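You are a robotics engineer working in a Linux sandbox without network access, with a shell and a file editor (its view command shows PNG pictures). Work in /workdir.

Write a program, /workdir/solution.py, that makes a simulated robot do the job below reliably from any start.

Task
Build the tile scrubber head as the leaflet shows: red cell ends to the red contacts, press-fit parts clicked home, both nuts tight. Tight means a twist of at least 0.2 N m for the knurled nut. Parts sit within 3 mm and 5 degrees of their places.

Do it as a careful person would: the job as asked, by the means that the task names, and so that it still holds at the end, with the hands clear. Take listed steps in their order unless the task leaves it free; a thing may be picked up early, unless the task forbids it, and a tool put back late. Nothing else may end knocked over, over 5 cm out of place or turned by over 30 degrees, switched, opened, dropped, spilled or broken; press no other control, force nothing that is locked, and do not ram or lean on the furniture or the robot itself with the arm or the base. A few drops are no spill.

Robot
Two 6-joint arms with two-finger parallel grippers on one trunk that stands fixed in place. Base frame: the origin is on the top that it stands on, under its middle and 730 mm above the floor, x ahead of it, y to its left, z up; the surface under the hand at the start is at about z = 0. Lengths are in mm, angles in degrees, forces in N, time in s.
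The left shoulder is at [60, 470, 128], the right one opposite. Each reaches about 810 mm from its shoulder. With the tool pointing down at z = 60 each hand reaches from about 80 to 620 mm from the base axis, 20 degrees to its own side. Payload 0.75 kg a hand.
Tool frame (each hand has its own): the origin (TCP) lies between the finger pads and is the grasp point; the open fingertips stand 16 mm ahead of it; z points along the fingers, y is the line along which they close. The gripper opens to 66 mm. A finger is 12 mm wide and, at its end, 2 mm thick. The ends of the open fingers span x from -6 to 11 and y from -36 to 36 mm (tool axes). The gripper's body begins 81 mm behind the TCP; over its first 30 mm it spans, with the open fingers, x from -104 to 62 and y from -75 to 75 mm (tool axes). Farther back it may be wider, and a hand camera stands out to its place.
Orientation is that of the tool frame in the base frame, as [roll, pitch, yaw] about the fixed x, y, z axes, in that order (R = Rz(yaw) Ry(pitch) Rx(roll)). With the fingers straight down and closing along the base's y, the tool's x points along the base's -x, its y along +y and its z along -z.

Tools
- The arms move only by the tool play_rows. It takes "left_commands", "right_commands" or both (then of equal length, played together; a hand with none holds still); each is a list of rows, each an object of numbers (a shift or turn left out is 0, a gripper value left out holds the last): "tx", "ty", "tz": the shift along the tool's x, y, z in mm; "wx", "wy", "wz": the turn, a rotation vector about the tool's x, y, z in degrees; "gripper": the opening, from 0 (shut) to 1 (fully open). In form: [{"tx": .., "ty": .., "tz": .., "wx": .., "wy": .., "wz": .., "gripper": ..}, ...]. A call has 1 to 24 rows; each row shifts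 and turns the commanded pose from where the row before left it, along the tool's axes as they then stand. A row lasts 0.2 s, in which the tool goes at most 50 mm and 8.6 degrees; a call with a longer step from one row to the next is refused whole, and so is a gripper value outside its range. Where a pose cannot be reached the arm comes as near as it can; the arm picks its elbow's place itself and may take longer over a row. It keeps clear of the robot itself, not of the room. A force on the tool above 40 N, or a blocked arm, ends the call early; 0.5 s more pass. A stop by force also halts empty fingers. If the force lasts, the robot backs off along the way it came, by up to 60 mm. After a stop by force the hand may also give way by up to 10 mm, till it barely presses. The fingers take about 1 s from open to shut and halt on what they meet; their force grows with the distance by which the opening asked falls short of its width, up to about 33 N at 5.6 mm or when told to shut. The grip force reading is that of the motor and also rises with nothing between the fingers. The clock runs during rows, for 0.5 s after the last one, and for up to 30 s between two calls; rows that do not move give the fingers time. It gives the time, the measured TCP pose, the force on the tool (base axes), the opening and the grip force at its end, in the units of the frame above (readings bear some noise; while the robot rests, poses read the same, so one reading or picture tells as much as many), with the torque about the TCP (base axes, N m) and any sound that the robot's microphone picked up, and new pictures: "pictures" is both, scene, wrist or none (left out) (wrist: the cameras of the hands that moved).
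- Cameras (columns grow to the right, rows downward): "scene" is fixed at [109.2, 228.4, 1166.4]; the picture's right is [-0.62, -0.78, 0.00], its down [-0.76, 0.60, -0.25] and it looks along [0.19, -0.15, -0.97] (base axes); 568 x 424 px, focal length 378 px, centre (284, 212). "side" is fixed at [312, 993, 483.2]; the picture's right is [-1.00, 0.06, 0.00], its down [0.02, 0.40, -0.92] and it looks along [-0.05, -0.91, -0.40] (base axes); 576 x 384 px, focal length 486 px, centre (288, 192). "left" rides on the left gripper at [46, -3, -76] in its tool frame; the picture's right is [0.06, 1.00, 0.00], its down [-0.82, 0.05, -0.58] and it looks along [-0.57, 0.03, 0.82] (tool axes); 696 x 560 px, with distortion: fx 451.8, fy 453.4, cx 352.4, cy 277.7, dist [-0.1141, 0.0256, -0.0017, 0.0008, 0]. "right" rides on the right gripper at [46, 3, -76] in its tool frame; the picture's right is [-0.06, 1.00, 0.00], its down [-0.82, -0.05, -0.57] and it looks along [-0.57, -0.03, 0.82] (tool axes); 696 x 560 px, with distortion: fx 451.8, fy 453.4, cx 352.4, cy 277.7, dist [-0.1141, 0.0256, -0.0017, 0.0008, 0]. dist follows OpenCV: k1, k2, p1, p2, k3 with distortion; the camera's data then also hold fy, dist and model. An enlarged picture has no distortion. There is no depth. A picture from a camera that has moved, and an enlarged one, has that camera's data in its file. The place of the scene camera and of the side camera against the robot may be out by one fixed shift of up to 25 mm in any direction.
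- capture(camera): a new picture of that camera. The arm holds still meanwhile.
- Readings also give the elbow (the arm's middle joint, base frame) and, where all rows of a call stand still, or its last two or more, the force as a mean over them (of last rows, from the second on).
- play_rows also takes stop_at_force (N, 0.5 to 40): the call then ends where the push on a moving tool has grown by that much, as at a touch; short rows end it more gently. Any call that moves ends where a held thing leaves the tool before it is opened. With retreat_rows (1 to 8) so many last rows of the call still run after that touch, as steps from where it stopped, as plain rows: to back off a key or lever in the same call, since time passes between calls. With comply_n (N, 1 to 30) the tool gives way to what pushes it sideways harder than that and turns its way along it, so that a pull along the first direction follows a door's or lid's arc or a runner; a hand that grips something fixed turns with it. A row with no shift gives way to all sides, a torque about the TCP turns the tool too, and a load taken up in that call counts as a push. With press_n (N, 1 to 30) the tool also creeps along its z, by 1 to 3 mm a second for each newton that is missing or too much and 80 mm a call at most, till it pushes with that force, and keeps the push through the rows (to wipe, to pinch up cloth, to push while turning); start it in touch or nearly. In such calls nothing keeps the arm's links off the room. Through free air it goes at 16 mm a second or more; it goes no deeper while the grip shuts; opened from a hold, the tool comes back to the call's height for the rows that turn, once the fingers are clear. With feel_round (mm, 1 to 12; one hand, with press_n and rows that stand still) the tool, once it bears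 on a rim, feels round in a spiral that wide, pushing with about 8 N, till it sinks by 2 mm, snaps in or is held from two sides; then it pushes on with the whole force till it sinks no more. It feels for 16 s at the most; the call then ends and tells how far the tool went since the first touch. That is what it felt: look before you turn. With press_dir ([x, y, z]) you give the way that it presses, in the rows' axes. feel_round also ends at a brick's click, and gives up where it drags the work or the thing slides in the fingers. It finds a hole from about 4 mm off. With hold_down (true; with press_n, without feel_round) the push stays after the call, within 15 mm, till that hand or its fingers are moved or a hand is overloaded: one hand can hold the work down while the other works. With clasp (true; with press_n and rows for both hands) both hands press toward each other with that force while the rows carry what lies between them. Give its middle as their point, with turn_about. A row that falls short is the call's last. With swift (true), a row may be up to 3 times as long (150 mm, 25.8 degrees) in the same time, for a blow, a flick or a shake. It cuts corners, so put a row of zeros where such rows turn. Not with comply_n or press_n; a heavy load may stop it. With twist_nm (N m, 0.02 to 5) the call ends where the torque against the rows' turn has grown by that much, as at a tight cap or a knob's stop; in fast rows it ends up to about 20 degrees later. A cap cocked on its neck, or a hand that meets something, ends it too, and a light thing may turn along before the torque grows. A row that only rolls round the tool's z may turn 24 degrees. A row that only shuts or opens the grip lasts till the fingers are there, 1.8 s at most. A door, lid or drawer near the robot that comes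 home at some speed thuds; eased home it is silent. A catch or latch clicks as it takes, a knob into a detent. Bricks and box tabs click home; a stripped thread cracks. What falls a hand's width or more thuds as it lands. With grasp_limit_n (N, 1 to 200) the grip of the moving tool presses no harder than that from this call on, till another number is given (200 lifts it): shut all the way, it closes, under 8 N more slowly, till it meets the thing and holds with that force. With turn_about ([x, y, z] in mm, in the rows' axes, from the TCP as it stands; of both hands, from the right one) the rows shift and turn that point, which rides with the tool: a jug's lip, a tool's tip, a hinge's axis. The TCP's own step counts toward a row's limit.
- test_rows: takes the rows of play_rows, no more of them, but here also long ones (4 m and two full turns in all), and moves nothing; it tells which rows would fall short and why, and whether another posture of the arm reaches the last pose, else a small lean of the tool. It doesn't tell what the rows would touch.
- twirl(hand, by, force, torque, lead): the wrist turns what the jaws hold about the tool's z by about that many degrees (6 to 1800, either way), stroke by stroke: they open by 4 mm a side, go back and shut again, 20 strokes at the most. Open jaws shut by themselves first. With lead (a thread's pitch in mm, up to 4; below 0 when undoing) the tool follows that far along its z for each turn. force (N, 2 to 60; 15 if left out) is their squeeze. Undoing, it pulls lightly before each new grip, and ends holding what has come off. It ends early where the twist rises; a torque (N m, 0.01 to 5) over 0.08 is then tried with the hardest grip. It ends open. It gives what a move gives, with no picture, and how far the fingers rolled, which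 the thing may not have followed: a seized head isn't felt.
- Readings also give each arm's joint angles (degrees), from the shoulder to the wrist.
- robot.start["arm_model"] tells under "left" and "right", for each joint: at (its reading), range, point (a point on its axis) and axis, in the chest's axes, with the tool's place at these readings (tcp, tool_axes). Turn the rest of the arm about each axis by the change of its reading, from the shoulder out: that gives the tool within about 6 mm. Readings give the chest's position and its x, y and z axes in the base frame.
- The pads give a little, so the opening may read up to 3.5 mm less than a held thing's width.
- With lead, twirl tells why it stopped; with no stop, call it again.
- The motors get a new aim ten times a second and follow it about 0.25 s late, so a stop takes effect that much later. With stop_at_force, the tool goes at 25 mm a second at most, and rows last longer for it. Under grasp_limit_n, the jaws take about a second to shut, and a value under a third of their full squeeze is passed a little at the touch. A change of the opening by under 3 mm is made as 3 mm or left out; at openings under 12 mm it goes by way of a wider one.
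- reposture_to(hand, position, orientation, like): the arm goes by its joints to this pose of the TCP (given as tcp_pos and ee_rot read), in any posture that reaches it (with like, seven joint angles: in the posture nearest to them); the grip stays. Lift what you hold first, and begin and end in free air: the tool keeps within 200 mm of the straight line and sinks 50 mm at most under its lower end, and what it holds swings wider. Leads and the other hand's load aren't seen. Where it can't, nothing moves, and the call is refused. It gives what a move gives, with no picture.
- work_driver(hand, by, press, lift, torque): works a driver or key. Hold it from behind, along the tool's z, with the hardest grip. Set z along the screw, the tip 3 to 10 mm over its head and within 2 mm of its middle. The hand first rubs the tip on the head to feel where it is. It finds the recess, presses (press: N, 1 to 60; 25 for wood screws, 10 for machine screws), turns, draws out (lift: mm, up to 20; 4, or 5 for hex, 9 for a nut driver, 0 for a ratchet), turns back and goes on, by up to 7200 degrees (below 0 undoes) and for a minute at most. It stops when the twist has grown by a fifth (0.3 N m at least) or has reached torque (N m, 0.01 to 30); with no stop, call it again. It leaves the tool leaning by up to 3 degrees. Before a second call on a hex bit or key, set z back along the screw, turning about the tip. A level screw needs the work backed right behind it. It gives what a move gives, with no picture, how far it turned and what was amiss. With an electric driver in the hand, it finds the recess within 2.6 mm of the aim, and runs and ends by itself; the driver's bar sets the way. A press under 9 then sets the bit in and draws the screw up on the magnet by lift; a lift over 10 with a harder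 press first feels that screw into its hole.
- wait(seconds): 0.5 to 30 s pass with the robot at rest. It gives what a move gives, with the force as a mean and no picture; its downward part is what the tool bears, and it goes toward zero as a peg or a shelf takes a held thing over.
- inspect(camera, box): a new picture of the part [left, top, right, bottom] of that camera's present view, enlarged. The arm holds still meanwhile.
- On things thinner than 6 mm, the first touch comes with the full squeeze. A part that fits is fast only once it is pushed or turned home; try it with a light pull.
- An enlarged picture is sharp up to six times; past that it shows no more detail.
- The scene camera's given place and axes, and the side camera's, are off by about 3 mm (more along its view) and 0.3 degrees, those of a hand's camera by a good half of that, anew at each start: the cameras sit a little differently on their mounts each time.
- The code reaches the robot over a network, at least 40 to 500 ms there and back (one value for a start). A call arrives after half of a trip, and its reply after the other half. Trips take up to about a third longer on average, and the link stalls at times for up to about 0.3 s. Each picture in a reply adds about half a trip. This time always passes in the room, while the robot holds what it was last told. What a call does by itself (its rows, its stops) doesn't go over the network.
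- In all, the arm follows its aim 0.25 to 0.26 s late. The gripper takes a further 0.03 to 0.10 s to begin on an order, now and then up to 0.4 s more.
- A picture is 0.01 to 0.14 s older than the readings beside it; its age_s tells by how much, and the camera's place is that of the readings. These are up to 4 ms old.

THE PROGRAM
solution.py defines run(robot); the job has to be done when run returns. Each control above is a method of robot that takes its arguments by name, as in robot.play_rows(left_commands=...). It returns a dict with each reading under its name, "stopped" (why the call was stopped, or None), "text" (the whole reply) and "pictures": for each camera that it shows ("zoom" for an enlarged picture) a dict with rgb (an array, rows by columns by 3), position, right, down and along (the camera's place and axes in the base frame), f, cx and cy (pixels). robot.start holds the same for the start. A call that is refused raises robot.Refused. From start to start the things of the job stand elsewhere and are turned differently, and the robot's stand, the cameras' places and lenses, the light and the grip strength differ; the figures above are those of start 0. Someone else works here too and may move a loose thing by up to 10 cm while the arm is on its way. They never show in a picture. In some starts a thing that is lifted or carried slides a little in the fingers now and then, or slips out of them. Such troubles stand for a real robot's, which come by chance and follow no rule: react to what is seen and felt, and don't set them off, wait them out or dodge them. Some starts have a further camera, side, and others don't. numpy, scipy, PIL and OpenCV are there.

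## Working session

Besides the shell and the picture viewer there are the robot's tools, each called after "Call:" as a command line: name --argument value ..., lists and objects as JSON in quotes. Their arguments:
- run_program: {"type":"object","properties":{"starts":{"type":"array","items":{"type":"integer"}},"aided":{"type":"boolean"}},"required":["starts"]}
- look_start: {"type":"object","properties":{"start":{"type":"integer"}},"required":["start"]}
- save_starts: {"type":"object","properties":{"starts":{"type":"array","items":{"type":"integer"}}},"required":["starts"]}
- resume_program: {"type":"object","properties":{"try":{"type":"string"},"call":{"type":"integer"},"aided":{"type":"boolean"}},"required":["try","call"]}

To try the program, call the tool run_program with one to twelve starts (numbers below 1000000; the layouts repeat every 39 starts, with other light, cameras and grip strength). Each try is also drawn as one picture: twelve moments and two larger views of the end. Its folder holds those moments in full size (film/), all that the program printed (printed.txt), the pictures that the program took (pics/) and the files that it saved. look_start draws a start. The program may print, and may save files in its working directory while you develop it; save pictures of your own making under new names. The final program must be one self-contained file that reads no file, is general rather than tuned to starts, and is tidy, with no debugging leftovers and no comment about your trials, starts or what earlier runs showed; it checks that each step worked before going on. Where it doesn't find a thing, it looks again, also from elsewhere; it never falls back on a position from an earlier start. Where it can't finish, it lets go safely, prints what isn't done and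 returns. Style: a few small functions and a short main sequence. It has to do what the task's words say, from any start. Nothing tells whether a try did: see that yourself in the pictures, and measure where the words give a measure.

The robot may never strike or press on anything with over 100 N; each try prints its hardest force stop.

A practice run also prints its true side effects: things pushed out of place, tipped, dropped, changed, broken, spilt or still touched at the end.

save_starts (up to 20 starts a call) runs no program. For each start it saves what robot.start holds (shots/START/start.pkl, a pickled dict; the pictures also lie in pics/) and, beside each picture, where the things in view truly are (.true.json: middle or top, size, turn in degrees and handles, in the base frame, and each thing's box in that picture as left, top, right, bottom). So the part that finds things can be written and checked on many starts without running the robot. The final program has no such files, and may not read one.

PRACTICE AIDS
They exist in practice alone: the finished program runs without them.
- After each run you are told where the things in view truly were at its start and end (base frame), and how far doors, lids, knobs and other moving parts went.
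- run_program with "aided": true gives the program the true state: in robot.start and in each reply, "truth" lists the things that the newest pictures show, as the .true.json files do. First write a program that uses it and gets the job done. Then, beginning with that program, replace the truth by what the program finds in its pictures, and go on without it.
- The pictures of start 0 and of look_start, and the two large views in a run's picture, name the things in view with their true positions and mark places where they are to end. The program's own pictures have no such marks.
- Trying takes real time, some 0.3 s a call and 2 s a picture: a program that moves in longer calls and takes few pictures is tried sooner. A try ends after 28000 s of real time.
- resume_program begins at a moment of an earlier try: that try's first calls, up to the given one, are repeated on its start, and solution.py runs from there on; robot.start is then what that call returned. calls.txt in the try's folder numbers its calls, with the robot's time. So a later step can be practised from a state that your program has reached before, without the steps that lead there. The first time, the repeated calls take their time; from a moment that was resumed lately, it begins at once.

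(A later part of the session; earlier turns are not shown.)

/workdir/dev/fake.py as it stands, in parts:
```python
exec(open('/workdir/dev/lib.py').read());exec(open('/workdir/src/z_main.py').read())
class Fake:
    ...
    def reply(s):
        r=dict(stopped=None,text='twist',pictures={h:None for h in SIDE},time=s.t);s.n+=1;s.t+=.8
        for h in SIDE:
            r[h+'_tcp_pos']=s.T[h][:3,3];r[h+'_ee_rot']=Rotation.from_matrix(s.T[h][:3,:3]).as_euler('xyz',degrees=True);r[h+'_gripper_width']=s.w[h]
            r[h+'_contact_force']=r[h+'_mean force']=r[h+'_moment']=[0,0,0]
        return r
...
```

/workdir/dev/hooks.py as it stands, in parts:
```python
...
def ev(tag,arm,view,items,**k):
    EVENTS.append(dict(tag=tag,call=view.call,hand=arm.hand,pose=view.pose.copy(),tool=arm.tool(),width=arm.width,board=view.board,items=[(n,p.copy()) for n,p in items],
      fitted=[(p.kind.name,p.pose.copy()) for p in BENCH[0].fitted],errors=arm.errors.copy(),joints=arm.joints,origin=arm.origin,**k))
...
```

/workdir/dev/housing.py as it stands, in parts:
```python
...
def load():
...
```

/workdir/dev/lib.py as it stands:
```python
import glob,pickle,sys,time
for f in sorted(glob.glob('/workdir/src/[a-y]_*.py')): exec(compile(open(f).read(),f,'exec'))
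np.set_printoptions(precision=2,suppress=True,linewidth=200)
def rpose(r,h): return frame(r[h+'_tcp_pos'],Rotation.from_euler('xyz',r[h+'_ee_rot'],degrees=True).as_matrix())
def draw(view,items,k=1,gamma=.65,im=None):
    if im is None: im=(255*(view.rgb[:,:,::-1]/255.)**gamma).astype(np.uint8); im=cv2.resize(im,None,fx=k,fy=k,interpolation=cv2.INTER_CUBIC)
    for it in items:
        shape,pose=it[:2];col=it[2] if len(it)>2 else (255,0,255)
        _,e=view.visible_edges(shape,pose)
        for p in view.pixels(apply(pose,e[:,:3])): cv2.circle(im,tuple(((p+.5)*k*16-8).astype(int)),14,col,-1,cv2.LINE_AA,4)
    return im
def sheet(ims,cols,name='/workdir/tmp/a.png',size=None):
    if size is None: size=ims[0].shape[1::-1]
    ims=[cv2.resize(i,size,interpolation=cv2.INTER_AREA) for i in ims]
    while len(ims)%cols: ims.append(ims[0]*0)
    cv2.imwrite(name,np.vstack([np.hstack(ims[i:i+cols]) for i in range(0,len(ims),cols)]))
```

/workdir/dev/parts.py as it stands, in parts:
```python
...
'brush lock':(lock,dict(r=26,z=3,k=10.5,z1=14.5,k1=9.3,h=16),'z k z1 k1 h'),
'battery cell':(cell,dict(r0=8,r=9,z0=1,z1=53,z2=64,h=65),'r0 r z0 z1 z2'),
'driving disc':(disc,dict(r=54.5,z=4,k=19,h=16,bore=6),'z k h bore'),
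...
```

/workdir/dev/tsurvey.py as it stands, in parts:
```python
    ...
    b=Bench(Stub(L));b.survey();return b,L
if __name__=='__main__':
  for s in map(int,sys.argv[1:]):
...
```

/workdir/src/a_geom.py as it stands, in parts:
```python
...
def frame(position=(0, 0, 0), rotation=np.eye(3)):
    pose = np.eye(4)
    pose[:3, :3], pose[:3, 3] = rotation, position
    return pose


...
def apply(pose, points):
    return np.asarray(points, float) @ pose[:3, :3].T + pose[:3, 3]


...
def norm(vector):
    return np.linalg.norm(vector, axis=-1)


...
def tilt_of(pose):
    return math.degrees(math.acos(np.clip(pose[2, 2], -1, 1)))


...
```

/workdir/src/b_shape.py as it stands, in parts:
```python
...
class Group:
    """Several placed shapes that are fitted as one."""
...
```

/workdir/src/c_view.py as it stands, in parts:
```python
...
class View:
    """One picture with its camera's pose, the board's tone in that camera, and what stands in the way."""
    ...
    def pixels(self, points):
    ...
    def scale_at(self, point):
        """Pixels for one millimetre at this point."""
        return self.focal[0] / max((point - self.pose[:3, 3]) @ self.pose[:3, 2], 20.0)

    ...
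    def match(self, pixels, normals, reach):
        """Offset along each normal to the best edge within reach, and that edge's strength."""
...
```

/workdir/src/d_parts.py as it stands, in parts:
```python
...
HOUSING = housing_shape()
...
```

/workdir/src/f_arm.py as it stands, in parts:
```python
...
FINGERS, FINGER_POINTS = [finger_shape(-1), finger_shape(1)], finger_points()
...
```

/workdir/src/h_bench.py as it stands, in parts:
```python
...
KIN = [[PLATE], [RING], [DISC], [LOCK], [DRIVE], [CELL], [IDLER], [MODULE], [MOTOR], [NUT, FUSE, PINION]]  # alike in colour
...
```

```bash
cd /workdir; for s in 0 1 2 3 5 8 9; do ls -l --time-style=full-iso runs/011_start$s/pics | awk 'NR>1{print $7}' | sort | sed -n '1p;$p' | cut -c1-8 | tr '\n' ' '; ls runs/011_start$s/pics/*.png | wc -l; done; python3 - <<'E'
import pickle,re,collections
for s in (0,1,5,8):
    L=pickle.load(open(f'/workdir/runs/011_start{s}/log.pkl','rb'))
    if s==0: print(L['calls'][60][2].keys());print(L['calls'][60][2]['text'])
    for i,(n,k,r) in enumerate(L['calls']):
        ex=[a for a in r if not re.match('left_|right_|time|text|stopped|pictures|truth|chest',a)]
        t=[l for l in r['text'].splitlines() if not re.match('left_|right_|time|chest',l) and 'picture' not in l]
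        if (ex or t) and n!='inspect' and n!='capture': print(s,i+1,n,{a:r[a] for a in ex},' | '.join(t)[:200])
E
```

```text
00:00:00 00:00:00 86
00:00:00 00:00:00 86
00:00:00 00:00:00 49
00:00:00 00:00:00 45
00:00:00 00:00:00 46
00:00:00 00:00:00 42
00:00:00 00:00:00 24
dict_keys(['stopped', 'text', 'time', 'left_tcp_pos', 'left_ee_rot', 'left_contact_force', 'left_moment', 'left_gripper_width', 'left_finger_force', 'left_joint angles', 'left_elbow', 'right_tcp_pos', 'right_ee_rot', 'right_contact_force', 'right_moment', 'right_gripper_width', 'right_finger_force', 'right_joint angles', 'right_elbow', "right joints allow a turn about the tool's z of", 'chest position', 'chest axes', 'truth', 'pictures'])
time: 135.3
left_tcp_pos: [20.1, 211.6, 244.5]
left_ee_rot: [179.3, -0.2, -8.9]
left_contact_force: [-1.1, -5.6, 0.3]
left_moment: [-0.11, 0.05, -0.02]
left_gripper_width: 30.8
left_finger_force: 0.0
left_joint angles: [99.0, -18.9, 0.0, 106.4, -0.3, 91.8, -90.0]
left_elbow: [66.0, 510.0, 431.1]
right_tcp_pos: [203.2, -63.3, 36.9]
right_ee_rot: [176.0, 44.3, 1.8]
right_contact_force: [2.5, 4.0, -7.0]
right_moment: [0.16, -0.35, -0.08]
right_gripper_width: 18.9
right_finger_force: 33.4
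right_joint angles: [56.5, 41.2, 0.0, 75.6, 31.9, 95.1, -133.4]
right_elbow: [194.2, -268.0, 315.0]
right joints allow a turn about the tool's z of: [300.0, -40.0]
chest position: [0.2, -0.1, 128.1]
chest axes: [[1.0, 0.0, 0.0], [0.0, 1.0, 0.0], [0.0, 0.0, 1.0]]
0 16 play_rows {"left joints allow a turn about the tool's z of": [170.0, -170.0]} left joints allow a turn about the tool's z of: [170.0, -170.0]
0 17 play_rows {"left joints allow a turn about the tool's z of": [170.0, -170.0]} left joints allow a turn about the tool's z of: [170.0, -170.0]
0 18 play_rows {"left joints allow a turn about the tool's z of": [110.0, -230.0]} left joints allow a turn about the tool's z of: [110.0, -230.0]
0 19 play_rows {"left joints allow a turn about the tool's z of": [110.0, -230.0]} left joints allow a turn about the tool's z of: [110.0, -230.0]
0 20 play_rows {"left joints allow a turn about the tool's z of": [230.0, -110.0]} left joints allow a turn about the tool's z of: [230.0, -110.0]
0 21 play_rows {"left joints allow a turn about the tool's z of": [230.0, -110.0]} left joints allow a turn about the tool's z of: [230.0, -110.0]
0 22 play_rows {"left joints allow a turn about the tool's z of": [130.0, -220.0]} left joints allow a turn about the tool's z of: [130.0, -220.0]
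0 23 play_rows {"left joints allow a turn about the tool's z of": [80.0, -260.0]} left joints allow a turn about the tool's z of: [80.0, -260.0]
0 24 play_rows {"right joints allow a turn about the tool's z of": [170.0, -170.0]} right joints allow a turn about the tool's z of: [170.0, -170.0]
0 25 play_rows {"right joints allow a turn about the tool's z of": [170.0, -170.0]} right joints allow a turn about the tool's z of: [170.0, -170.0]
0 26 play_rows {"right joints allow a turn about the tool's z of": [110.0, -230.0]} right joints allow a turn about the tool's z of: [110.0, -230.0]
0 27 play_rows {"right joints allow a turn about the tool's z of": [110.0, -230.0]} right joints allow a turn about the tool's z of: [110.0, -230.0]
0 28 play_rows {"right joints allow a turn about the tool's z of": [240.0, -110.0]} right joints allow a turn about the tool's z of: [240.0, -110.0]
0 29 play_rows {"right joints allow a turn about the tool's z of": [240.0, -110.0]} right joints allow a turn about the tool's z of: [240.0, -110.0]
0 30 play_rows {"right joints allow a turn about the tool's z of": [260.0, -80.0]} right joints allow a turn about the tool's z of: [260.0, -80.0]
0 31 play_rows {"left joints allow a turn about the tool's z of": [200.0, -140.0]} left joints allow a turn about the tool's z of: [200.0, -140.0]
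0 32 play_rows {"left joints allow a turn about the tool's z of": [240.0, -110.0]} left joints allow a turn about the tool's z of: [240.0, -110.0]
0 33 play_rows {"left joints allow a turn about the tool's z of": [240.0, -110.0]} left joints allow a turn about the tool's z of: [240.0, -110.0]
0 34 play_rows {"left joints allow a turn about the tool's z of": [230.0, -110.0]} left joints allow a turn about the tool's z of: [230.0, -110.0]
0 35 play_rows {"left joints allow a turn about the tool's z of": [230.0, -110.0]} left joints allow a turn about the tool's z of: [230.0, -110.0]
0 36 play_rows {"left joints allow a turn about the tool's z of": [230.0, -110.0]} left joints allow a turn about the tool's z of: [230.0, -110.0]
0 37 play_rows {"left joints allow a turn about the tool's z of": [230.0, -110.0]} left joints allow a turn about the tool's z of: [230.0, -110.0]
0 38 play_rows {"left joints allow a turn about the tool's z of": [230.0, -110.0]} left joints allow a turn about the tool's z of: [230.0, -110.0]
0 39 play_rows {"left joints allow a turn about the tool's z of": [230.0, -110.0]} left joints allow a turn about the tool's z of: [230.0, -110.0]
0 40 play_rows {"left joints allow a turn about the tool's z of": [230.0, -110.0]} left joints allow a turn about the tool's z of: [230.0, -110.0]
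0 41 play_rows {"left joints allow a turn about the tool's z of": [230.0, -110.0]} left joints allow a turn about the tool's z of: [230.0, -110.0]
0 42 play_rows {"left joints allow a turn about the tool's z of": [120.0, -220.0]} left joints allow a turn about the tool's z of: [120.0, -220.0]
0 43 play_rows {"left joints allow a turn about the tool's z of": [70.0, -280.0]} left joints allow a turn about the tool's z of: [70.0, -280.0]
0 44 play_rows {"left joints allow a turn about the tool's z of": [70.0, -280.0]} left joints allow a turn about the tool's z of: [70.0, -280.0]
0 45 play_rows {"left joints allow a turn about the tool's z of": [70.0, -270.0]} left joints allow a turn about the tool's z of: [70.0, -270.0]
0 46 play_rows {"left joints allow a turn about the tool's z of": [70.0, -270.0]} left joints allow a turn about the tool's z of: [70.0, -270.0]
0 47 play_rows {"left joints allow a turn about the tool's z of": [70.0, -270.0]} left joints allow a turn about the tool's z of: [70.0, -270.0]
0 48 play_rows {"left joints allow a turn about the tool's z of": [70.0, -270.0]} left joints allow a turn about the tool's z of: [70.0, -270.0]
0 49 play_rows {"left joints allow a turn about the tool's z of": [70.0, -270.0]} left joints allow a turn about the tool's z of: [70.0, -270.0]
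0 50 play_rows {"left joints allow a turn about the tool's z of": [70.0, -270.0]} left joints allow a turn about the tool's z of: [70.0, -270.0]
0 51 play_rows {"left joints allow a turn about the tool's z of": [80.0, -260.0]} left joints allow a turn about the tool's z of: [80.0, -260.0]
0 52 play_rows {"right joints allow a turn about the tool's z of": [300.0, -40.0]} right joints allow a turn about the tool's z of: [300.0, -40.0]
0 53 play_rows {"right joints allow a turn about the tool's z of": [300.0, -40.0]} right joints allow a turn about the tool's z of: [300.0, -40.0]
0 54 play_rows {"right joints allow a turn about the tool's z of": [300.0, -40.0]} right joints allow a turn about the tool's z of: [300.0, -40.0]
0 55 play_rows {"right joints allow a turn about the tool's z of": [310.0, -40.0]} right joints allow a turn about the tool's z of: [310.0, -40.0]
0 56 play_rows {"right joints allow a turn about the tool's z of": [310.0, -40.0]} right joints allow a turn about the tool's z of: [310.0, -40.0]
0 57 play_rows {"right joints allow a turn about the tool's z of": [310.0, -40.0]} right joints allow a turn about the tool's z of: [310.0, -40.0]
0 58 play_rows {"right joints allow a turn about the tool's z of": [310.0, -40.0]} right joints allow a turn about the tool's z of: [310.0, -40.0]
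0 59 play_rows {"right joints allow a turn about the tool's z of": [310.0, -40.0]} right joints allow a turn about the tool's z of: [310.0, -40.0]
0 60 play_rows {"right joints allow a turn about the tool's z of": [310.0, -40.0]} right joints allow a turn about the tool's z of: [310.0, -40.0]
0 61 play_rows {"right joints allow a turn about the tool's z of": [300.0, -40.0]} right joints allow a turn about the tool's z of: [300.0, -40.0]
0 62 play_rows {"right joints allow a turn about the tool's z of": [300.0, -40.0]} right joints allow a turn about the tool's z of: [300.0, -40.0]
0 63 play_rows {"right joints allow a turn about the tool's z of": [50.0, -100.0]} right joints allow a turn about the tool's z of: [50.0, -100.0]
0 64 play_rows {"right joints allow a turn about the tool's z of": [50.0, -100.0]} right joints allow a turn about the tool's z of: [50.0, -100.0]
0 65 play_rows {"right joints allow a turn about the tool's z of": [50.0, -100.0]} right joints allow a turn about the tool's z of: [50.0, -100.0]
0 66 play_rows {"right joints allow a turn about the tool's z of": [50.0, -110.0]} right joints allow a turn about the tool's z of: [50.0, -110.0]
0 67 play_rows {"right joints allow a turn about the tool's z of": [60.0, -110.0]} right joints allow a turn about the tool's z of: [60.0, -110.0]
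0 68 play_rows {"right joints allow a turn about the tool's z of": [60.0, -110.0]} right joints allow a turn about the tool's z of: [60.0, -110.0]
0 69 play_rows {"right joints allow a turn about the tool's z of": [240.0, -100.0]} right joints allow a turn about the tool's z of: [240.0, -100.0]
0 70 play_rows {"right joints allow a turn about the tool's z of": [260.0, -80.0]} right joints allow a turn about the tool's z of: [260.0, -80.0]
0 71 play_rows {"left joints allow a turn about the tool's z of": [190.0, -150.0]} left joints allow a turn about the tool's z of: [190.0, -150.0]
0 72 play_rows {"left joints allow a turn about the tool's z of": [190.0, -150.0]} left joints allow a turn about the tool's z of: [190.0, -150.0]
0 73 play_rows {"left joints allow a turn about the tool's z of": [190.0, -150.0]} left joints allow a turn about the tool's z of: [190.0, -150.0]
0 74 play_rows {"left joints allow a turn about the tool's z of": [190.0, -150.0]} left joints allow a turn about the tool's z of: [190.0, -150.0]
0 75 play_rows {"left joints allow a turn about the tool's z of": [190.0, -150.0]} left joints allow a turn about the tool's z of: [190.0, -150.0]
0 76 play_rows {"left joints allow a turn about the tool's z of": [190.0, -150.0]} left joints allow a turn about the tool's z of: [190.0, -150.0]
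0 77 play_rows {"left joints allow a turn about the tool's z of": [190.0, -150.0]} left joints allow a turn about the tool's z of: [190.0, -150.0]
0 78 play_rows {"left joints allow a turn about the tool's z of": [190.0, -150.0]} left joints allow a turn about the tool's z of: [190.0, -150.0]
0 79 play_rows {"left joints allow a turn about the tool's z of": [190.0, -150.0]} left joints allow a turn about the tool's z of: [190.0, -150.0]
0 80 play_rows {"left joints allow a turn about the tool's z of": [190.0, -150.0]} left joints allow a turn about the tool's z of: [190.0, -150.0]
0 81 play_rows {"left joints allow a turn about the tool's z of": [190.0, -150.0]} left joints allow a turn about the tool's z of: [190.0, -150.0]
0 82 play_rows {"left joints allow a turn about the tool's z of": [300.0, -40.0]} left joints allow a turn about the tool's z of: [300.0, -40.0]
0 83 play_rows {"left joints allow a turn about the tool's z of": [310.0, -40.0]} left joints allow a turn about the tool's z of: [310.0, -40.0]
0 84 play_rows {"left joints allow a turn about the tool's z of": [310.0, -40.0]} left joints allow a turn about the tool's z of: [310.0, -40.0]
0 85 play_rows {"left joints allow a turn about the tool's z of": [310.0, -40.0]} left joints allow a turn about the tool's z of: [310.0, -40.0]
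0 86 play_rows {"left joints allow a turn about the tool's z of": [310.0, -40.0]} left joints allow a turn about the tool's z of: [310.0, -40.0]
0 87 play_rows {"left joints allow a turn about the tool's z of": [310.0, -40.0]} left joints allow a turn about the tool's z of: [310.0, -40.0]
0 88 play_rows {"left joints allow a turn about the tool's z of": [310.0, -40.0]} left joints allow a turn about the tool's z of: [310.0, -40.0]
0 89 play_rows {"left joints allow a turn about the tool's z of": [310.0, -40.0]} left joints allow a turn about the tool's z of: [310.0, -40.0]
0 90 play_rows {"left joints allow a turn about the tool's z of": [310.0, -40.0]} left joints allow a turn about the tool's z of: [310.0, -40.0]
0 91 play_rows {"left joints allow a turn about the tool's z of": [310.0, -40.0]} left joints allow a turn about the tool's z of: [310.0, -40.0]
0 92 play_rows {"left joints allow a turn about the tool's z of": [310.0, -40.0]} left joints allow a turn about the tool's z of: [310.0, -40.0]
0 93 play_rows {"left joints allow a turn about the tool's z of": [310.0, -40.0]} left joints allow a turn about the tool's z of: [310.0, -40.0]
0 94 play_rows {"left joints allow a turn about the tool's z of": [310.0, -40.0]} left joints allow a turn about the tool's z of: [310.0, -40.0]
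0 95 play_rows {"left joints allow a turn about the tool's z of": [310.0, -40.0]} left joints allow a turn about the tool's z of: [310.0, -40.0]
0 96 play_rows {"left joints allow a turn about the tool's z of": [310.0, -40.0]} left joints allow a turn about the tool's z of: [310.0, -40.0]
0 97 play_rows {"left joints allow a turn about the tool's z of": [310.0, -40.0]} left joints allow a turn about the tool's z of: [310.0, -40.0]
0 98 play_rows {"left joints allow a turn about the tool's z of": [310.0, -40.0]} left joints allow a turn about the tool's z of: [310.0, -40.0]
0 99 play_rows {"left joints allow a turn about the tool's z of": [310.0, -40.0]} left joints allow a turn about the tool's z of: [310.0, -40.0]
0 100 play_rows {"left joints allow a turn about the tool's z of": [310.0, -40.0]} left joints allow a turn about the tool's z of: [310.0, -40.0]
0 101 play_rows {"left joints allow a turn about the tool's z of": [310.0, -40.0], 'heard': 'snap'} left joints allow a turn about the tool's z of: [310.0, -40.0] | heard: snap
0 102 play_rows {"left joints allow a turn about the tool's z of": [310.0, -40.0]} left joints allow a turn about the tool's z of: [310.0, -40.0]
0 103 play_rows {"left joints allow a turn about the tool's z of": [310.0, -40.0], 'stops so far': '1, the hardest at 40 N'} left joints allow a turn about the tool's z of: [310.0, -40.0] | stops so far: 1, the hardest at 40 N | stopped in row 3 (left hand): the force on the tool passed its limit at 40 N (the readings are f
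0 104 play_rows {"left joints allow a turn about the tool's z of": [310.0, -40.0], 'stops so far': '1, the hardest at 40 N'} left joints allow a turn about the tool's z of: [310.0, -40.0] | stops so far: 1, the hardest at 40 N
0 105 play_rows {"left joints allow a turn about the tool's z of": [310.0, -40.0], 'stops so far': '1, the hardest at 40 N'} left joints allow a turn about the tool's z of: [310.0, -40.0] | stops so far: 1, the hardest at 40 N
0 106 play_rows {"left joints allow a turn about the tool's z of": [310.0, -40.0], 'stops so far': '1, the hardest at 40 N'} left joints allow a turn about the tool's z of: [310.0, -40.0] | stops so far: 1, the hardest at 40 N
< truncated lines 120-401 >
...-250.0]} right joints allow a turn about the tool's z of: [90.0, -250.0]
5 72 play_rows {"right joints allow a turn about the tool's z of": [90.0, -250.0]} right joints allow a turn about the tool's z of: [90.0, -250.0]
5 73 play_rows {"right joints allow a turn about the tool's z of": [250.0, -100.0]} right joints allow a turn about the tool's z of: [250.0, -100.0]
5 74 play_rows {"right joints allow a turn about the tool's z of": [250.0, -100.0]} right joints allow a turn about the tool's z of: [250.0, -100.0]
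5 75 play_rows {"right joints allow a turn about the tool's z of": [250.0, -100.0]} right joints allow a turn about the tool's z of: [250.0, -100.0]
5 76 play_rows {"right joints allow a turn about the tool's z of": [250.0, -100.0]} right joints allow a turn about the tool's z of: [250.0, -100.0]
5 77 play_rows {"right joints allow a turn about the tool's z of": [250.0, -100.0]} right joints allow a turn about the tool's z of: [250.0, -100.0]
5 78 play_rows {"right joints allow a turn about the tool's z of": [250.0, -100.0]} right joints allow a turn about the tool's z of: [250.0, -100.0]
5 79 play_rows {"right joints allow a turn about the tool's z of": [250.0, -100.0]} right joints allow a turn about the tool's z of: [250.0, -100.0]
5 80 play_rows {"right joints allow a turn about the tool's z of": [250.0, -100.0]} right joints allow a turn about the tool's z of: [250.0, -100.0]
5 81 play_rows {"right joints allow a turn about the tool's z of": [250.0, -100.0]} right joints allow a turn about the tool's z of: [250.0, -100.0]
5 82 twirl {'fingers rolled': 231.0, 'strokes': 3} fingers rolled: 231.0 | strokes: 3 | stopped: the grip shut on nothing
5 83 play_rows {"right joints allow a turn about the tool's z of": [40.0, -300.0]} right joints allow a turn about the tool's z of: [40.0, -300.0]
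5 84 twirl {'fingers rolled': 0.0, 'strokes': 0} fingers rolled: 0.0 | strokes: 0 | stopped: the jaws are shut, and hold nothing
5 85 play_rows {"right joints allow a turn about the tool's z of": [40.0, -300.0]} right joints allow a turn about the tool's z of: [40.0, -300.0]
5 86 twirl {'fingers rolled': 0.0, 'strokes': 0} fingers rolled: 0.0 | strokes: 0 | stopped: the jaws are shut, and hold nothing
5 87 play_rows {"right joints allow a turn about the tool's z of": [40.0, -300.0]} right joints allow a turn about the tool's z of: [40.0, -300.0]
5 88 twirl {'fingers rolled': 0.0, 'strokes': 0} fingers rolled: 0.0 | strokes: 0 | stopped: the jaws are shut, and hold nothing
5 89 play_rows {"right joints allow a turn about the tool's z of": [40.0, -300.0]} right joints allow a turn about the tool's z of: [40.0, -300.0]
5 90 twirl {'fingers rolled': 0.0, 'strokes': 0} fingers rolled: 0.0 | strokes: 0 | stopped: the jaws are shut, and hold nothing
5 91 play_rows {"right joints allow a turn about the tool's z of": [40.0, -300.0]} right joints allow a turn about the tool's z of: [40.0, -300.0]
5 92 twirl {'fingers rolled': 0.0, 'strokes': 0} fingers rolled: 0.0 | strokes: 0 | stopped: the jaws are shut, and hold nothing
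5 93 play_rows {"right joints allow a turn about the tool's z of": [40.0, -300.0]} right joints allow a turn about the tool's z of: [40.0, -300.0]
5 94 twirl {'fingers rolled': 0.0, 'strokes': 0} fingers rolled: 0.0 | strokes: 0 | stopped: the jaws are shut, and hold nothing
5 95 play_rows {"right joints allow a turn about the tool's z of": [40.0, -300.0]} right joints allow a turn about the tool's z of: [40.0, -300.0]
5 96 twirl {'fingers rolled': 0.0, 'strokes': 0} fingers rolled: 0.0 | strokes: 0 | stopped: the jaws are shut, and hold nothing
5 97 play_rows {"right joints allow a turn about the tool's z of": [40.0, -300.0]} right joints allow a turn about the tool's z of: [40.0, -300.0]
5 98 play_rows {"right joints allow a turn about the tool's z of": [40.0, -300.0]} right joints allow a turn about the tool's z of: [40.0, -300.0]
5 99 play_rows {"right joints allow a turn about the tool's z of": [40.0, -300.0]} right joints allow a turn about the tool's z of: [40.0, -300.0]
5 100 play_rows {"right joints allow a turn about the tool's z of": [40.0, -300.0]} right joints allow a turn about the tool's z of: [40.0, -300.0]
5 102 play_rows {"right joints allow a turn about the tool's z of": [130.0, -220.0]} right joints allow a turn about the tool's z of: [130.0, -220.0]
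5 103 play_rows {"right joints allow a turn about the tool's z of": [260.0, -80.0]} right joints allow a turn about the tool's z of: [260.0, -80.0]
8 16 play_rows {"left joints allow a turn about the tool's z of": [170.0, -170.0]} left joints allow a turn about the tool's z of: [170.0, -170.0]
8 17 play_rows {"left joints allow a turn about the tool's z of": [170.0, -170.0]} left joints allow a turn about the tool's z of: [170.0, -170.0]
8 18 play_rows {"left joints allow a turn about the tool's z of": [100.0, -240.0]} left joints allow a turn about the tool's z of: [100.0, -240.0]
8 19 play_rows {"left joints allow a turn about the tool's z of": [100.0, -240.0]} left joints allow a turn about the tool's z of: [100.0, -240.0]
8 20 play_rows {"left joints allow a turn about the tool's z of": [230.0, -110.0]} left joints allow a turn about the tool's z of: [230.0, -110.0]
8 21 play_rows {"left joints allow a turn about the tool's z of": [230.0, -110.0]} left joints allow a turn about the tool's z of: [230.0, -110.0]
8 22 play_rows {"left joints allow a turn about the tool's z of": [130.0, -220.0]} left joints allow a turn about the tool's z of: [130.0, -220.0]
8 23 play_rows {"left joints allow a turn about the tool's z of": [80.0, -260.0]} left joints allow a turn about the tool's z of: [80.0, -260.0]
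8 24 play_rows {"right joints allow a turn about the tool's z of": [170.0, -170.0]} right joints allow a turn about the tool's z of: [170.0, -170.0]
8 25 play_rows {"right joints allow a turn about the tool's z of": [170.0, -170.0]} right joints allow a turn about the tool's z of: [170.0, -170.0]
8 26 play_rows {"right joints allow a turn about the tool's z of": [110.0, -230.0]} right joints allow a turn about the tool's z of: [110.0, -230.0]
8 27 play_rows {"right joints allow a turn about the tool's z of": [110.0, -230.0]} right joints allow a turn about the tool's z of: [110.0, -230.0]
8 28 play_rows {"right joints allow a turn about the tool's z of": [230.0, -110.0]} right joints allow a turn about the tool's z of: [230.0, -110.0]
8 29 play_rows {"right joints allow a turn about the tool's z of": [230.0, -110.0]} right joints allow a turn about the tool's z of: [230.0, -110.0]
8 30 play_rows {"right joints allow a turn about the tool's z of": [260.0, -80.0]} right joints allow a turn about the tool's z of: [260.0, -80.0]
8 31 play_rows {"left joints allow a turn about the tool's z of": [50.0, -290.0]} left joints allow a turn about the tool's z of: [50.0, -290.0]
8 32 play_rows {"left joints allow a turn about the tool's z of": [50.0, -290.0]} left joints allow a turn about the tool's z of: [50.0, -290.0]
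8 33 play_rows {"left joints allow a turn about the tool's z of": [240.0, -110.0]} left joints allow a turn about the tool's z of: [240.0, -110.0]
8 34 play_rows {"left joints allow a turn about the tool's z of": [300.0, -40.0]} left joints allow a turn about the tool's z of: [300.0, -40.0]
8 35 play_rows {"left joints allow a turn about the tool's z of": [300.0, -40.0]} left joints allow a turn about the tool's z of: [300.0, -40.0]
8 36 play_rows {"left joints allow a turn about the tool's z of": [110.0, -230.0]} left joints allow a turn about the tool's z of: [110.0, -230.0]
8 37 play_rows {"left joints allow a turn about the tool's z of": [50.0, -290.0]} left joints allow a turn about the tool's z of: [50.0, -290.0]
8 38 play_rows {"left joints allow a turn about the tool's z of": [50.0, -290.0]} left joints allow a turn about the tool's z of: [50.0, -290.0]
8 39 play_rows {"left joints allow a turn about the tool's z of": [50.0, -290.0]} left joints allow a turn about the tool's z of: [50.0, -290.0]
8 40 play_rows {"left joints allow a turn about the tool's z of": [50.0, -290.0]} left joints allow a turn about the tool's z of: [50.0, -290.0]
8 41 play_rows {"left joints allow a turn about the tool's z of": [50.0, -290.0]} left joints allow a turn about the tool's z of: [50.0, -290.0]
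8 42 play_rows {"left joints allow a turn about the tool's z of": [50.0, -300.0]} left joints allow a turn about the tool's z of: [50.0, -300.0]
8 43 play_rows {"left joints allow a turn about the tool's z of": [50.0, -300.0]} left joints allow a turn about the tool's z of: [50.0, -300.0]
8 44 play_rows {"left joints allow a turn about the tool's z of": [50.0, -290.0]} left joints allow a turn about the tool's z of: [50.0, -290.0]
8 45 play_rows {"left joints allow a turn about the tool's z of": [50.0, -290.0]} left joints allow a turn about the tool's z of: [50.0, -290.0]
8 46 play_rows {"left joints allow a turn about the tool's z of": [50.0, -290.0]} left joints allow a turn about the tool's z of: [50.0, -290.0]
8 47 play_rows {"left joints allow a turn about the tool's z of": [50.0, -290.0]} left joints allow a turn about the tool's z of: [50.0, -290.0]
8 48 play_rows {"left joints allow a turn about the tool's z of": [50.0, -290.0]} left joints allow a turn about the tool's z of: [50.0, -290.0]
8 49 play_rows {"left joints allow a turn about the tool's z of": [50.0, -290.0]} left joints allow a turn about the tool's z of: [50.0, -290.0]
8 50 play_rows {"left joints allow a turn about the tool's z of": [50.0, -290.0]} left joints allow a turn about the tool's z of: [50.0, -290.0]
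8 51 play_rows {"left joints allow a turn about the tool's z of": [50.0, -290.0]} left joints allow a turn about the tool's z of: [50.0, -290.0]
8 52 play_rows {"left joints allow a turn about the tool's z of": [50.0, -290.0]} left joints allow a turn about the tool's z of: [50.0, -290.0]
8 53 play_rows {"left joints allow a turn about the tool's z of": [50.0, -290.0]} left joints allow a turn about the tool's z of: [50.0, -290.0]
8 54 play_rows {"left joints allow a turn about the tool's z of": [50.0, -290.0]} left joints allow a turn about the tool's z of: [50.0, -290.0]
8 55 play_rows {"left joints allow a turn about the tool's z of": [50.0, -290.0]} left joints allow a turn about the tool's z of: [50.0, -290.0]
8 56 play_rows {"left joints allow a turn about the tool's z of": [50.0, -290.0]} left joints allow a turn about the tool's z of: [50.0, -290.0]
8 57 play_rows {"left joints allow a turn about the tool's z of": [50.0, -290.0]} left joints allow a turn about the tool's z of: [50.0, -290.0]
8 58 play_rows {"left joints allow a turn about the tool's z of": [60.0, -290.0]} left joints allow a turn about the tool's z of: [60.0, -290.0]
8 59 play_rows {"left joints allow a turn about the tool's z of": [60.0, -290.0]} left joints allow a turn about the tool's z of: [60.0, -290.0]
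8 60 play_rows {"left joints allow a turn about the tool's z of": [60.0, -290.0]} left joints allow a turn about the tool's z of: [60.0, -290.0]
8 61 play_rows {"left joints allow a turn about the tool's z of": [60.0, -290.0]} left joints allow a turn about the tool's z of: [60.0, -290.0]
8 62 play_rows {"left joints allow a turn about the tool's z of": [60.0, -290.0]} left joints allow a turn about the tool's z of: [60.0, -290.0]
8 63 play_rows {"left joints allow a turn about the tool's z of": [60.0, -290.0]} left joints allow a turn about the tool's z of: [60.0, -290.0]
8 64 play_rows {"left joints allow a turn about the tool's z of": [60.0, -290.0]} left joints allow a turn about the tool's z of: [60.0, -290.0]
8 65 play_rows {"left joints allow a turn about the tool's z of": [60.0, -290.0]} left joints allow a turn about the tool's z of: [60.0, -290.0]
8 66 play_rows {"left joints allow a turn about the tool's z of": [60.0, -290.0]} left joints allow a turn about the tool's z of: [60.0, -290.0]
8 67 play_rows {"left joints allow a turn about the tool's z of": [60.0, -290.0]} left joints allow a turn about the tool's z of: [60.0, -290.0]
8 68 play_rows {"left joints allow a turn about the tool's z of": [50.0, -290.0]} left joints allow a turn about the tool's z of: [50.0, -290.0]
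8 69 play_rows {"left joints allow a turn about the tool's z of": [50.0, -290.0]} left joints allow a turn about the tool's z of: [50.0, -290.0]
8 70 play_rows {"left joints allow a turn about the tool's z of": [170.0, -180.0]} left joints allow a turn about the tool's z of: [170.0, -180.0]
8 71 play_rows {"left joints allow a turn about the tool's z of": [200.0, -140.0]} left joints allow a turn about the tool's z of: [200.0, -140.0]
8 72 play_rows {"left joints allow a turn about the tool's z of": [200.0, -140.0]} left joints allow a turn about the tool's z of: [200.0, -140.0]
8 73 play_rows {"left joints allow a turn about the tool's z of": [190.0, -150.0]} left joints allow a turn about the tool's z of: [190.0, -150.0]
8 74 play_rows {"left joints allow a turn about the tool's z of": [190.0, -150.0]} left joints allow a turn about the tool's z of: [190.0, -150.0]
8 75 play_rows {"left joints allow a turn about the tool's z of": [190.0, -150.0]} left joints allow a turn about the tool's z of: [190.0, -150.0]
8 76 play_rows {"left joints allow a turn about the tool's z of": [190.0, -150.0]} left joints allow a turn about the tool's z of: [190.0, -150.0]
8 77 play_rows {"left joints allow a turn about the tool's z of": [190.0, -150.0]} left joints allow a turn about the tool's z of: [190.0, -150.0]
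8 78 play_rows {"left joints allow a turn about the tool's z of": [190.0, -150.0]} left joints allow a turn about the tool's z of: [190.0, -150.0]
8 79 play_rows {"left joints allow a turn about the tool's z of": [190.0, -150.0]} left joints allow a turn about the tool's z of: [190.0, -150.0]
8 80 play_rows {"left joints allow a turn about the tool's z of": [180.0, -160.0]} left joints allow a turn about the tool's z of: [180.0, -160.0]
8 81 play_rows {"left joints allow a turn about the tool's z of": [180.0, -160.0]} left joints allow a turn about the tool's z of: [180.0, -160.0]
8 82 play_rows {"left joints allow a turn about the tool's z of": [180.0, -160.0]} left joints allow a turn about the tool's z of: [180.0, -160.0]
8 83 play_rows {"left joints allow a turn about the tool's z of": [180.0, -160.0]} left joints allow a turn about the tool's z of: [180.0, -160.0]
8 84 play_rows {"left joints allow a turn about the tool's z of": [180.0, -160.0]} left joints allow a turn about the tool's z of: [180.0, -160.0]
8 85 play_rows {"left joints allow a turn about the tool's z of": [180.0, -160.0]} left joints allow a turn about the tool's z of: [180.0, -160.0]
8 86 play_rows {"left joints allow a turn about the tool's z of": [180.0, -160.0]} left joints allow a turn about the tool's z of: [180.0, -160.0]
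```

```bash
cd /workdir
python3 - <<'E' | cut -c1-330 | head -30
import pickle
for s in (0,1,2,3,5,8,9):
    L=pickle.load(open(f'/workdir/runs/011_start{s}/log.pkl','rb'))
    for i,(n,k,r) in enumerate(L['calls']):
        if r.get('heard') or (r.get('stopped') and 'jaws' not in r['stopped']): print(s,i+1,n,r.get('heard'),r.get('stopped'))
E
grep -E 'PART|SEATED|SETBACK|grip|place|GAVE' runs/011_start{0,2,3,5,8,9}/trace.txt | sed 's/runs.011_start//;s/.trace.txt//' | cut -c1-110 | head -60
```

```text
0 101 play_rows snap None
0 103 play_rows None stopped in row 3 (left hand): the force on the tool passed its limit at 40 N (the readings are from after the stop); the commanded pose is now the measured one
1 62 play_rows snap None
5 55 play_rows snap None
5 82 twirl None the grip shut on nothing
0:  29   65.7 PART fuse [44. 78. 25.] cpu 13
0:  33   79.7  grip left w20 tooltilt 0 q [34. 41. 64. -1. 75. 62.]
0:  41   93.3  place STAGE tilt 90 tooltilt 3 q [  76.   44.   62.    2.   73. -104.]
0:  53  121.1  grip right w20 tooltilt 45 q [  57.   44.   76.   31.   93. -135.]
0:  62  136.3  place STAGE tilt 0 tooltilt 44 q [ 91.  18. 121. -75.  43. -65.]
0:  72  160.2  grip left w14 tooltilt 0 q [77. 44. 61. -1. 75. 18.]
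0:  81  176.1  place SEAT tooltilt 2 q [ 45.  41.  58.   0.  80. 136.]
0: 103  217.1 SETBACK in fit_part stopped in row 3 (left hand): the force on the tool passed its limit at 40 N
0: 105  220.4 PART fuse [44. 78. 25.] cpu 18
0: 105  220.4  place SEAT tooltilt 1 q [ 46.  41.  58.  -0.  80. 136.]
0: 141  281.8   SEATED s0.74 [-0.2 -0.1  0.1  0.   0.3 -0.8]
0: 141  281.8 PART idler gear [ 0.  18.  40.1] cpu 20
0: 143  286.2  grip left w14 tooltilt 0 q [25. 37. 68. -1. 75. 84.]
0: 149  294.7 SETBACK in pick the fingers missed the part
0: 167  308.1 PART idler gear [ 0.  18.  40.1] cpu 28
0: 173  339.1 SETBACK in approach the part is not where it was seen
0: 173  339.1 GAVE UP the part is not where it was seen
0: 190  348.8 PART idler gear [  0.  -18.   40.1] cpu 38
0: 192  368.4  grip left w35 tooltilt 8 q [ 18.  14. 108.   1.  49. -11.]
0: 198  378.3  place SEAT tooltilt 7 q [56. 49. 44. -0. 79. -4.]
2:  25   61.8 PART fuse [44. 78. 25.] cpu 13
2:  35   93.4 SETBACK in approach the part is not seen the same way twice
2:  49  106.1 PART fuse [44. 78. 25.] cpu 27
2:  58  145.9 SETBACK in approach the part is not seen the same way twice
2:  58  145.9 GAVE UP the part is not seen the same way twice
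2:  72  158.5 PART cell [-43.   87.5  36.3] cpu 41
2:  74  177.8  grip left w18 tooltilt 0 q [ 62.  28.  87.   0.  67. -26.]
2:  82  190.2  place SEAT tooltilt 1 q [ 54.  34.  72.   1.  75. -35.]
3:  28   62.1 PART drive gear [ 0.  60.  40.1] cpu 13
3:  31   71.7  grip left w11 tooltilt 0 q [ 36.  32.  75.  -0.  74. -45.]
3:  33   74.7 SETBACK in pick the part is not where it was seen
3:  49   83.5 PART drive gear [ 0.  60.  40.1] cpu 25
3:  57  121.7  grip left w11 tooltilt 0 q [36. 32. 75. -0. 73. 26.]
3:  64  134.1  place SEAT tooltilt 1 q [50. 39. 56.  0. 87. 32.]
5:  24   61.9 PART control module [ 44. -55.  25.] cpu 12
5:  26   66.0  grip right w34 tooltilt 15 q [  47.   53.   43.  -14.   74. -133.]
5:  33   77.2  place SEAT tooltilt 15 q [  54.   38.   64.  -16.   68. -123.]
5:  61  121.8   SEATED s0.76 [ 0.  -0.4 -1.  -1.  -0.1  1. ]
5:  61  121.8 PART knurled nut [-56.    0.   59.9] cpu 15
5:  64  131.7  grip right w26 tooltilt 0 q [ 63.  17. 105.  -3.  57.  80.]
5:  72  143.4  place SEAT tooltilt 0 q [ 62.  44.  47.  -3.  87. -74.]
5:  82  193.2 STOPPED the grip shut on nothing
5:  82  193.2 TWIRL time: 193.2 | left_tcp_pos: [17.9, 211.0, 245.4] | left_ee_rot: [178.9, -0.2, -9.6] | left
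5:  84  196.4 TWIRL time: 196.4 | left_tcp_pos: [17.9, 211.0, 245.4] | left_ee_rot: [178.9, -0.2, -9.6] | left
5:  86  199.6 TWIRL time: 199.6 | left_tcp_pos: [17.9, 211.0, 245.4] | left_ee_rot: [178.9, -0.2, -9.6] | left
5:  88  202.9 TWIRL time: 202.9 | left_tcp_pos: [17.9, 211.0, 245.4] | left_ee_rot: [178.9, -0.2, -9.6] | left
5:  90  206.1 TWIRL time: 206.1 | left_tcp_pos: [17.9, 211.0, 245.4] | left_ee_rot: [178.9, -0.2, -9.6] | left
5:  92  209.3 TWIRL time: 209.3 | left_tcp_pos: [17.9, 211.0, 245.4] | left_ee_rot: [178.9, -0.2, -9.6] | left
5:  94  212.5 TWIRL time: 212.5 | left_tcp_pos: [17.9, 211.0, 245.4] | left_ee_rot: [178.9, -0.2, -9.6] | left
5:  96  215.8 TWIRL time: 215.8 | left_tcp_pos: [17.9, 211.1, 245.4] | left_ee_rot: [178.9, -0.2, -9.6] | left
5:  99  219.8   SEATED s0.27 [-0.  -0.   0.9  0.2 -0.1 -0. ]
8:  29   63.6 PART motor [26.8 18.   5. ] cpu 13
8:  38   95.2  grip left w28 tooltilt 52 q [  -7.   27.  106.   77.   51. -124.]
8:  45  106.1  place SEAT tooltilt 38 q [  59.   32.   85.  -37.   44. -114.]
8:  69  145.7   SEATED s0.61 [ 2.2 -0.7 -3.9 -0.1 -2.9 -0. ]
8:  69  145.7 PART pinion [26.8 18.  40.1] cpu 19
8:  72  155.4  grip left w11 tooltilt 8 q [  9.  13. 110.   1.  51.  20.]
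8:  79  166.5  place SEAT tooltilt 6 q [50. 47. 45.  2. 83. 11.]
9:  27   66.0 PART drive gear [ 0.  60.  40.1] cpu 13
9:  31   81.1  grip left w11 tooltilt 0 q [ 36.  31.  77.   1.  72. 115.]
```

```bash
cd /workdir; cat > dev/ev.py <<'E'
exec(open('/workdir/dev/lib.py').read())
import json
KINDS={k.name:k for g in KIN for k in g}
class Run:
    def __init__(s,name):
        s.dir='/workdir/runs/%s_start%s'%tuple(name.split(':'));L=pickle.load(open(s.dir+'/log.pkl','rb'));s.__dict__.update(L)
    def pic(s,call,cam):
        p=dict(s.calls[call-1][2]['pictures'][cam]);p['rgb']=cv2.imread('%s/pics/%03d_%s.png'%(s.dir,call,cam))[:,:,::-1].copy();return p
    def view(s,e):
        scr=[(sh,e['tool']@frame((0,k*e['width']/2,0)),1.2) for sh,k in zip(FINGERS,(-1,1))]
        v=View(s.pic(e['call'],e['hand']),e['tool']@s.mounts[e['hand']] if e['tag']!='sight' else e['pose'],scr,e['board']);return v
    def assembly(s,e): return Group([(HOUSING,np.eye(4))]+[(KINDS[n].rough,p) for n,p in e['fitted']])
    def true_origin(s):
        c=[t for t in s.truth if t['name']=='battery cell'][0]['centre'];return np.array([round((c[0]+123-45)/50)*50+45,round((c[1]-60-5)/50)*50+5,17.])
    def true(s,e,name,near):
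        T=[t for t in s.calls[e['call']-1][2].get('truth',[]) if t['name']==name]
        if not T: return None
        t=dict(min(T,key=lambda t:norm(np.array(t['centre'])-s.true_origin()-near)));t['at']=np.array(t['centre'])-s.true_origin();return t
def crop(v,im,point,half,k):
    x,y=(v.pixels(point)*k).astype(int);h=int(half*k);im=np.pad(im,((2000,2000),(2000,2000),(0,0)));x,y=np.clip([x,y],-1000,2400)+2000
    return im[y-h:y+h,x-h:x+h].copy()
def show(specs,cols=4,size=400,tags=('sight','hold','seated'),full=False):
    ims=[]
    for spec in specs:
        name,calls=spec.rsplit(':',1);R=Run(name)
        for c in map(int,calls.split(',')):
            E=[e for e in R.events if e['call']==c and e['tag'] in tags] or [e for e in R.events if e['call']==c]
            e=E[-1];v=R.view(e);items=[(KINDS[n].shape,p) for n,p in e['items']]
            im=draw(v,items+([(R.assembly(e),np.eye(4),(0,255,0))] if e['tag']!='sight' and full else []),k=2)
            if items and not full:
                K=KINDS[e['items'][0][0]];m=apply(items[0][1],K.middle);im=crop(v,im,m,min(280,1.7*K.radius*v.scale_at(m)),2)
            im=cv2.resize(im,(size,size if not full else size*560//696),interpolation=cv2.INTER_AREA);cv2.putText(im,'%s:%d %s'%(name,c,e['tag']),(4,14),0,.5,(255,255,255));ims.append(im)
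    sheet(ims,cols)
if __name__=='__main__':
    a=[x for x in sys.argv[1:] if x!='full'];show(a,*((3,620) if 'full' in sys.argv else (5,360)),full='full' in sys.argv)
E
python3 - <<'E' | cut -c1-200 | head -70
__name__='x';exec(open('/workdir/dev/ev.py').read())
print(Run('011:0').calls[32][2]['truth'][0])
for s in (0,1,2,3,5,8,9):
    R=Run('011:%d'%s);last=None
    for e in R.events:
        if e['items']:
            n,p=e['items'][0];m=apply(p,KINDS[n].middle);t=R.true(e,n,m)
            if t is None: continue
            d=m-t['at']
            if norm(d)>2.2 and (last is None or norm(d-last)>1.5): print(s,e['call'],e['tag'],n,'err',d.round(1),'tilt %.0f/%.0f'%(tilt_of(p),t['tilt']));last=d
E
```

```text
{'name': 'sole plate', 'centre': [266.0, 377.0, 29.0], 'size': [240.0, 146.0, 23.0], 'yaw': 83.0, 'tilt': 0, 'foot_top_z': [17.0, 40.0]}
0 41 hold fuse err [ 1.9  0.2 -1.2] tilt 86/90
0 53 sight fuse err [-1.6 -1.7 -0.1] tilt 90/90
0 64 hold fuse err [ 2.  -4.3 -4.4] tilt 1/0
0 81 hold fuse err [ 1.6 -1.5 -2.2] tilt 1/0
0 84 hold fuse err [-0.4  0.2 -2.3] tilt 1/1
0 131 hold fuse err [ 1.1 -0.1 -2.4] tilt 0/1
0 143 sight idler gear err [-0.9 -3.4 12.2] tilt 0/0
0 145 sight idler gear err [-1.  -3.8  8.6] tilt 2/0
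0 170 sight idler gear err [-0.1 -3.7 13.1] tilt 0/0
0 192 sight idler gear err [-2.9  2.6 11.1] tilt 0/0
0 194 sight idler gear err [-3.4  2.3  7.6] tilt 2/0
1 32 sight control module err [ 0.7  2.8 -0.1] tilt 0/0
1 55 hold control module err [-0.5 -0.3 -2.2] tilt 0/1
1 76 sight motor err [ 3.3 -0.5 -0.7] tilt 0/0
1 86 hold motor err [-1.1  0.4 -3.7] tilt 2/2
1 127 sight pinion err [-2.9  0.1  0.2] tilt 0/0
1 132 hold pinion err [-2.5 -0.4  2.1] tilt 4/0
1 134 hold pinion err [-1.3  5.7  7.1] tilt 2/5
1 143 sight pinion err [-1.8 -8.6 12.1] tilt 0/0
1 145 sight pinion err [ -3.4 -11.   12.9] tilt 5/0
1 169 sight pinion err [2.7 8.3 0.1] tilt 0/0
1 171 sight pinion err [-0.6  9.5  9.1] tilt 1/0
2 29 sight fuse err [3.8 4.4 0. ] tilt 90/90
2 31 sight fuse err [1.8 2.5 0.1] tilt 90/90
2 33 sight fuse err [ 5.7  5.2 -0. ] tilt 90/90
2 54 sight fuse err [1.6 3.  0.1] tilt 90/90
2 56 sight fuse err [ 6.3  5.6 -0. ] tilt 90/90
2 58 sight fuse err [1.7 3.5 0.1] tilt 90/90
3 55 sight drive gear err [0.9 2.3 0.1] tilt 0/0
3 59 sight drive gear err [-4.6  0.8  0.2] tilt 0/0
3 64 hold drive gear err [-3.   0.3  0.3] tilt 2/0
3 66 hold drive gear err [-3.7  0.8  5.1] tilt 1/1
5 26 sight control module err [ 1.7  2.4 -0. ] tilt 0/0
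5 35 hold control module err [-0.4  0.3 -3.5] tilt 0/1
5 61 seated control module err [ 1.  -0.2 -3. ] tilt 1/1
5 64 sight knurled nut err [ -12.  -261.5    0.1] tilt 0/0
5 72 hold knurled nut err [ -10.4 -263.2   24.5] tilt 0/0
5 74 hold knurled nut err [  72.  -138.3   85.5] tilt 1/0
5 79 hold knurled nut err [  74.2 -137.2   77.4] tilt 0/0
5 81 hold knurled nut err [  75.1 -138.    70.7] tilt 1/0
5 99 seated knurled nut err [  73.9 -137.1   60.8] tilt 0/0
8 32 sight motor err [  7.1 -11.9  -0.1] tilt 90/90
8 38 sight motor err [ 1.7 -3.3 -0. ] tilt 90/90
8 45 hold motor err [ 1.5 -1.8 -0.2] tilt 91/90
8 57 hold motor err [-0.   0.1 -2.7] tilt 1/1
8 69 seated motor err [ 0.8 -0.6 -6.4] tilt 3/0
8 72 sight pinion err [ 2.5 -1.   0. ] tilt 0/0
8 79 hold pinion err [-4.1 -2.   6.1] tilt 2/2
8 81 hold pinion err [-4.7  3.1  7.6] tilt 0/2
9 31 sight drive gear err [-0.6 -3.2  8.4] tilt 0/0
9 37 hold drive gear err [-0.5 -2.8  5.5] tilt 0/0
```

```bash
cd /workdir; python3 dev/ev.py 011:0:143,145,170,192,198 011:1:125,127,132,143,169 011:3:31,33,59,64,66 011:9:31,37 011:8:79,81 011:2:84
```

```text
[ WARN:0@0.392] global loadsave.cpp:275 findDecoder imread_('/workdir/runs/011_start0/pics/143_left.png'): can't open/read file: check file path/integrity
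Traceback (most recent call last):
  File "/workdir/dev/ev.py", line 35, in <module>
    a=[x for x in sys.argv[1:] if x!='full'];show(a,*((3,620) if 'full' in sys.argv else (5,360)),full='full' in sys.argv)
                                             ~~~~^^^^^^^^^^^^^^^^^^^^^^^^^^^^^^^^^^^^^^^^^^^^^^^^^^^^^^^^^^^^^^^^^^^^^^^^^
  File "/workdir/dev/ev.py", line 28, in show
    e=E[-1];v=R.view(e);items=[(KINDS[n].shape,p) for n,p in e['items']]
              ~~~~~~^^^
  File "/workdir/dev/ev.py", line 11, in view
    v=View(s.pic(e['call'],e['hand']),e['tool']@s.mounts[e['hand']] if e['tag']!='sight' else e['pose'],scr,e['board']);return v
           ~~~~~^^^^^^^^^^^^^^^^^^^^^
  File "/workdir/dev/ev.py", line 8, in pic
    p=dict(s.calls[call-1][2]['pictures'][cam]);p['rgb']=cv2.imread('%s/pics/%03d_%s.png'%(s.dir,call,cam))[:,:,::-1].copy();return p
                                                         ~~~~~~~~~~~~~~~~~~~~~~~~~~~~~~~~~~~~~~~~~~~~~~~~~~^^^^^^^^^^
TypeError: 'NoneType' object is not subscriptable
```

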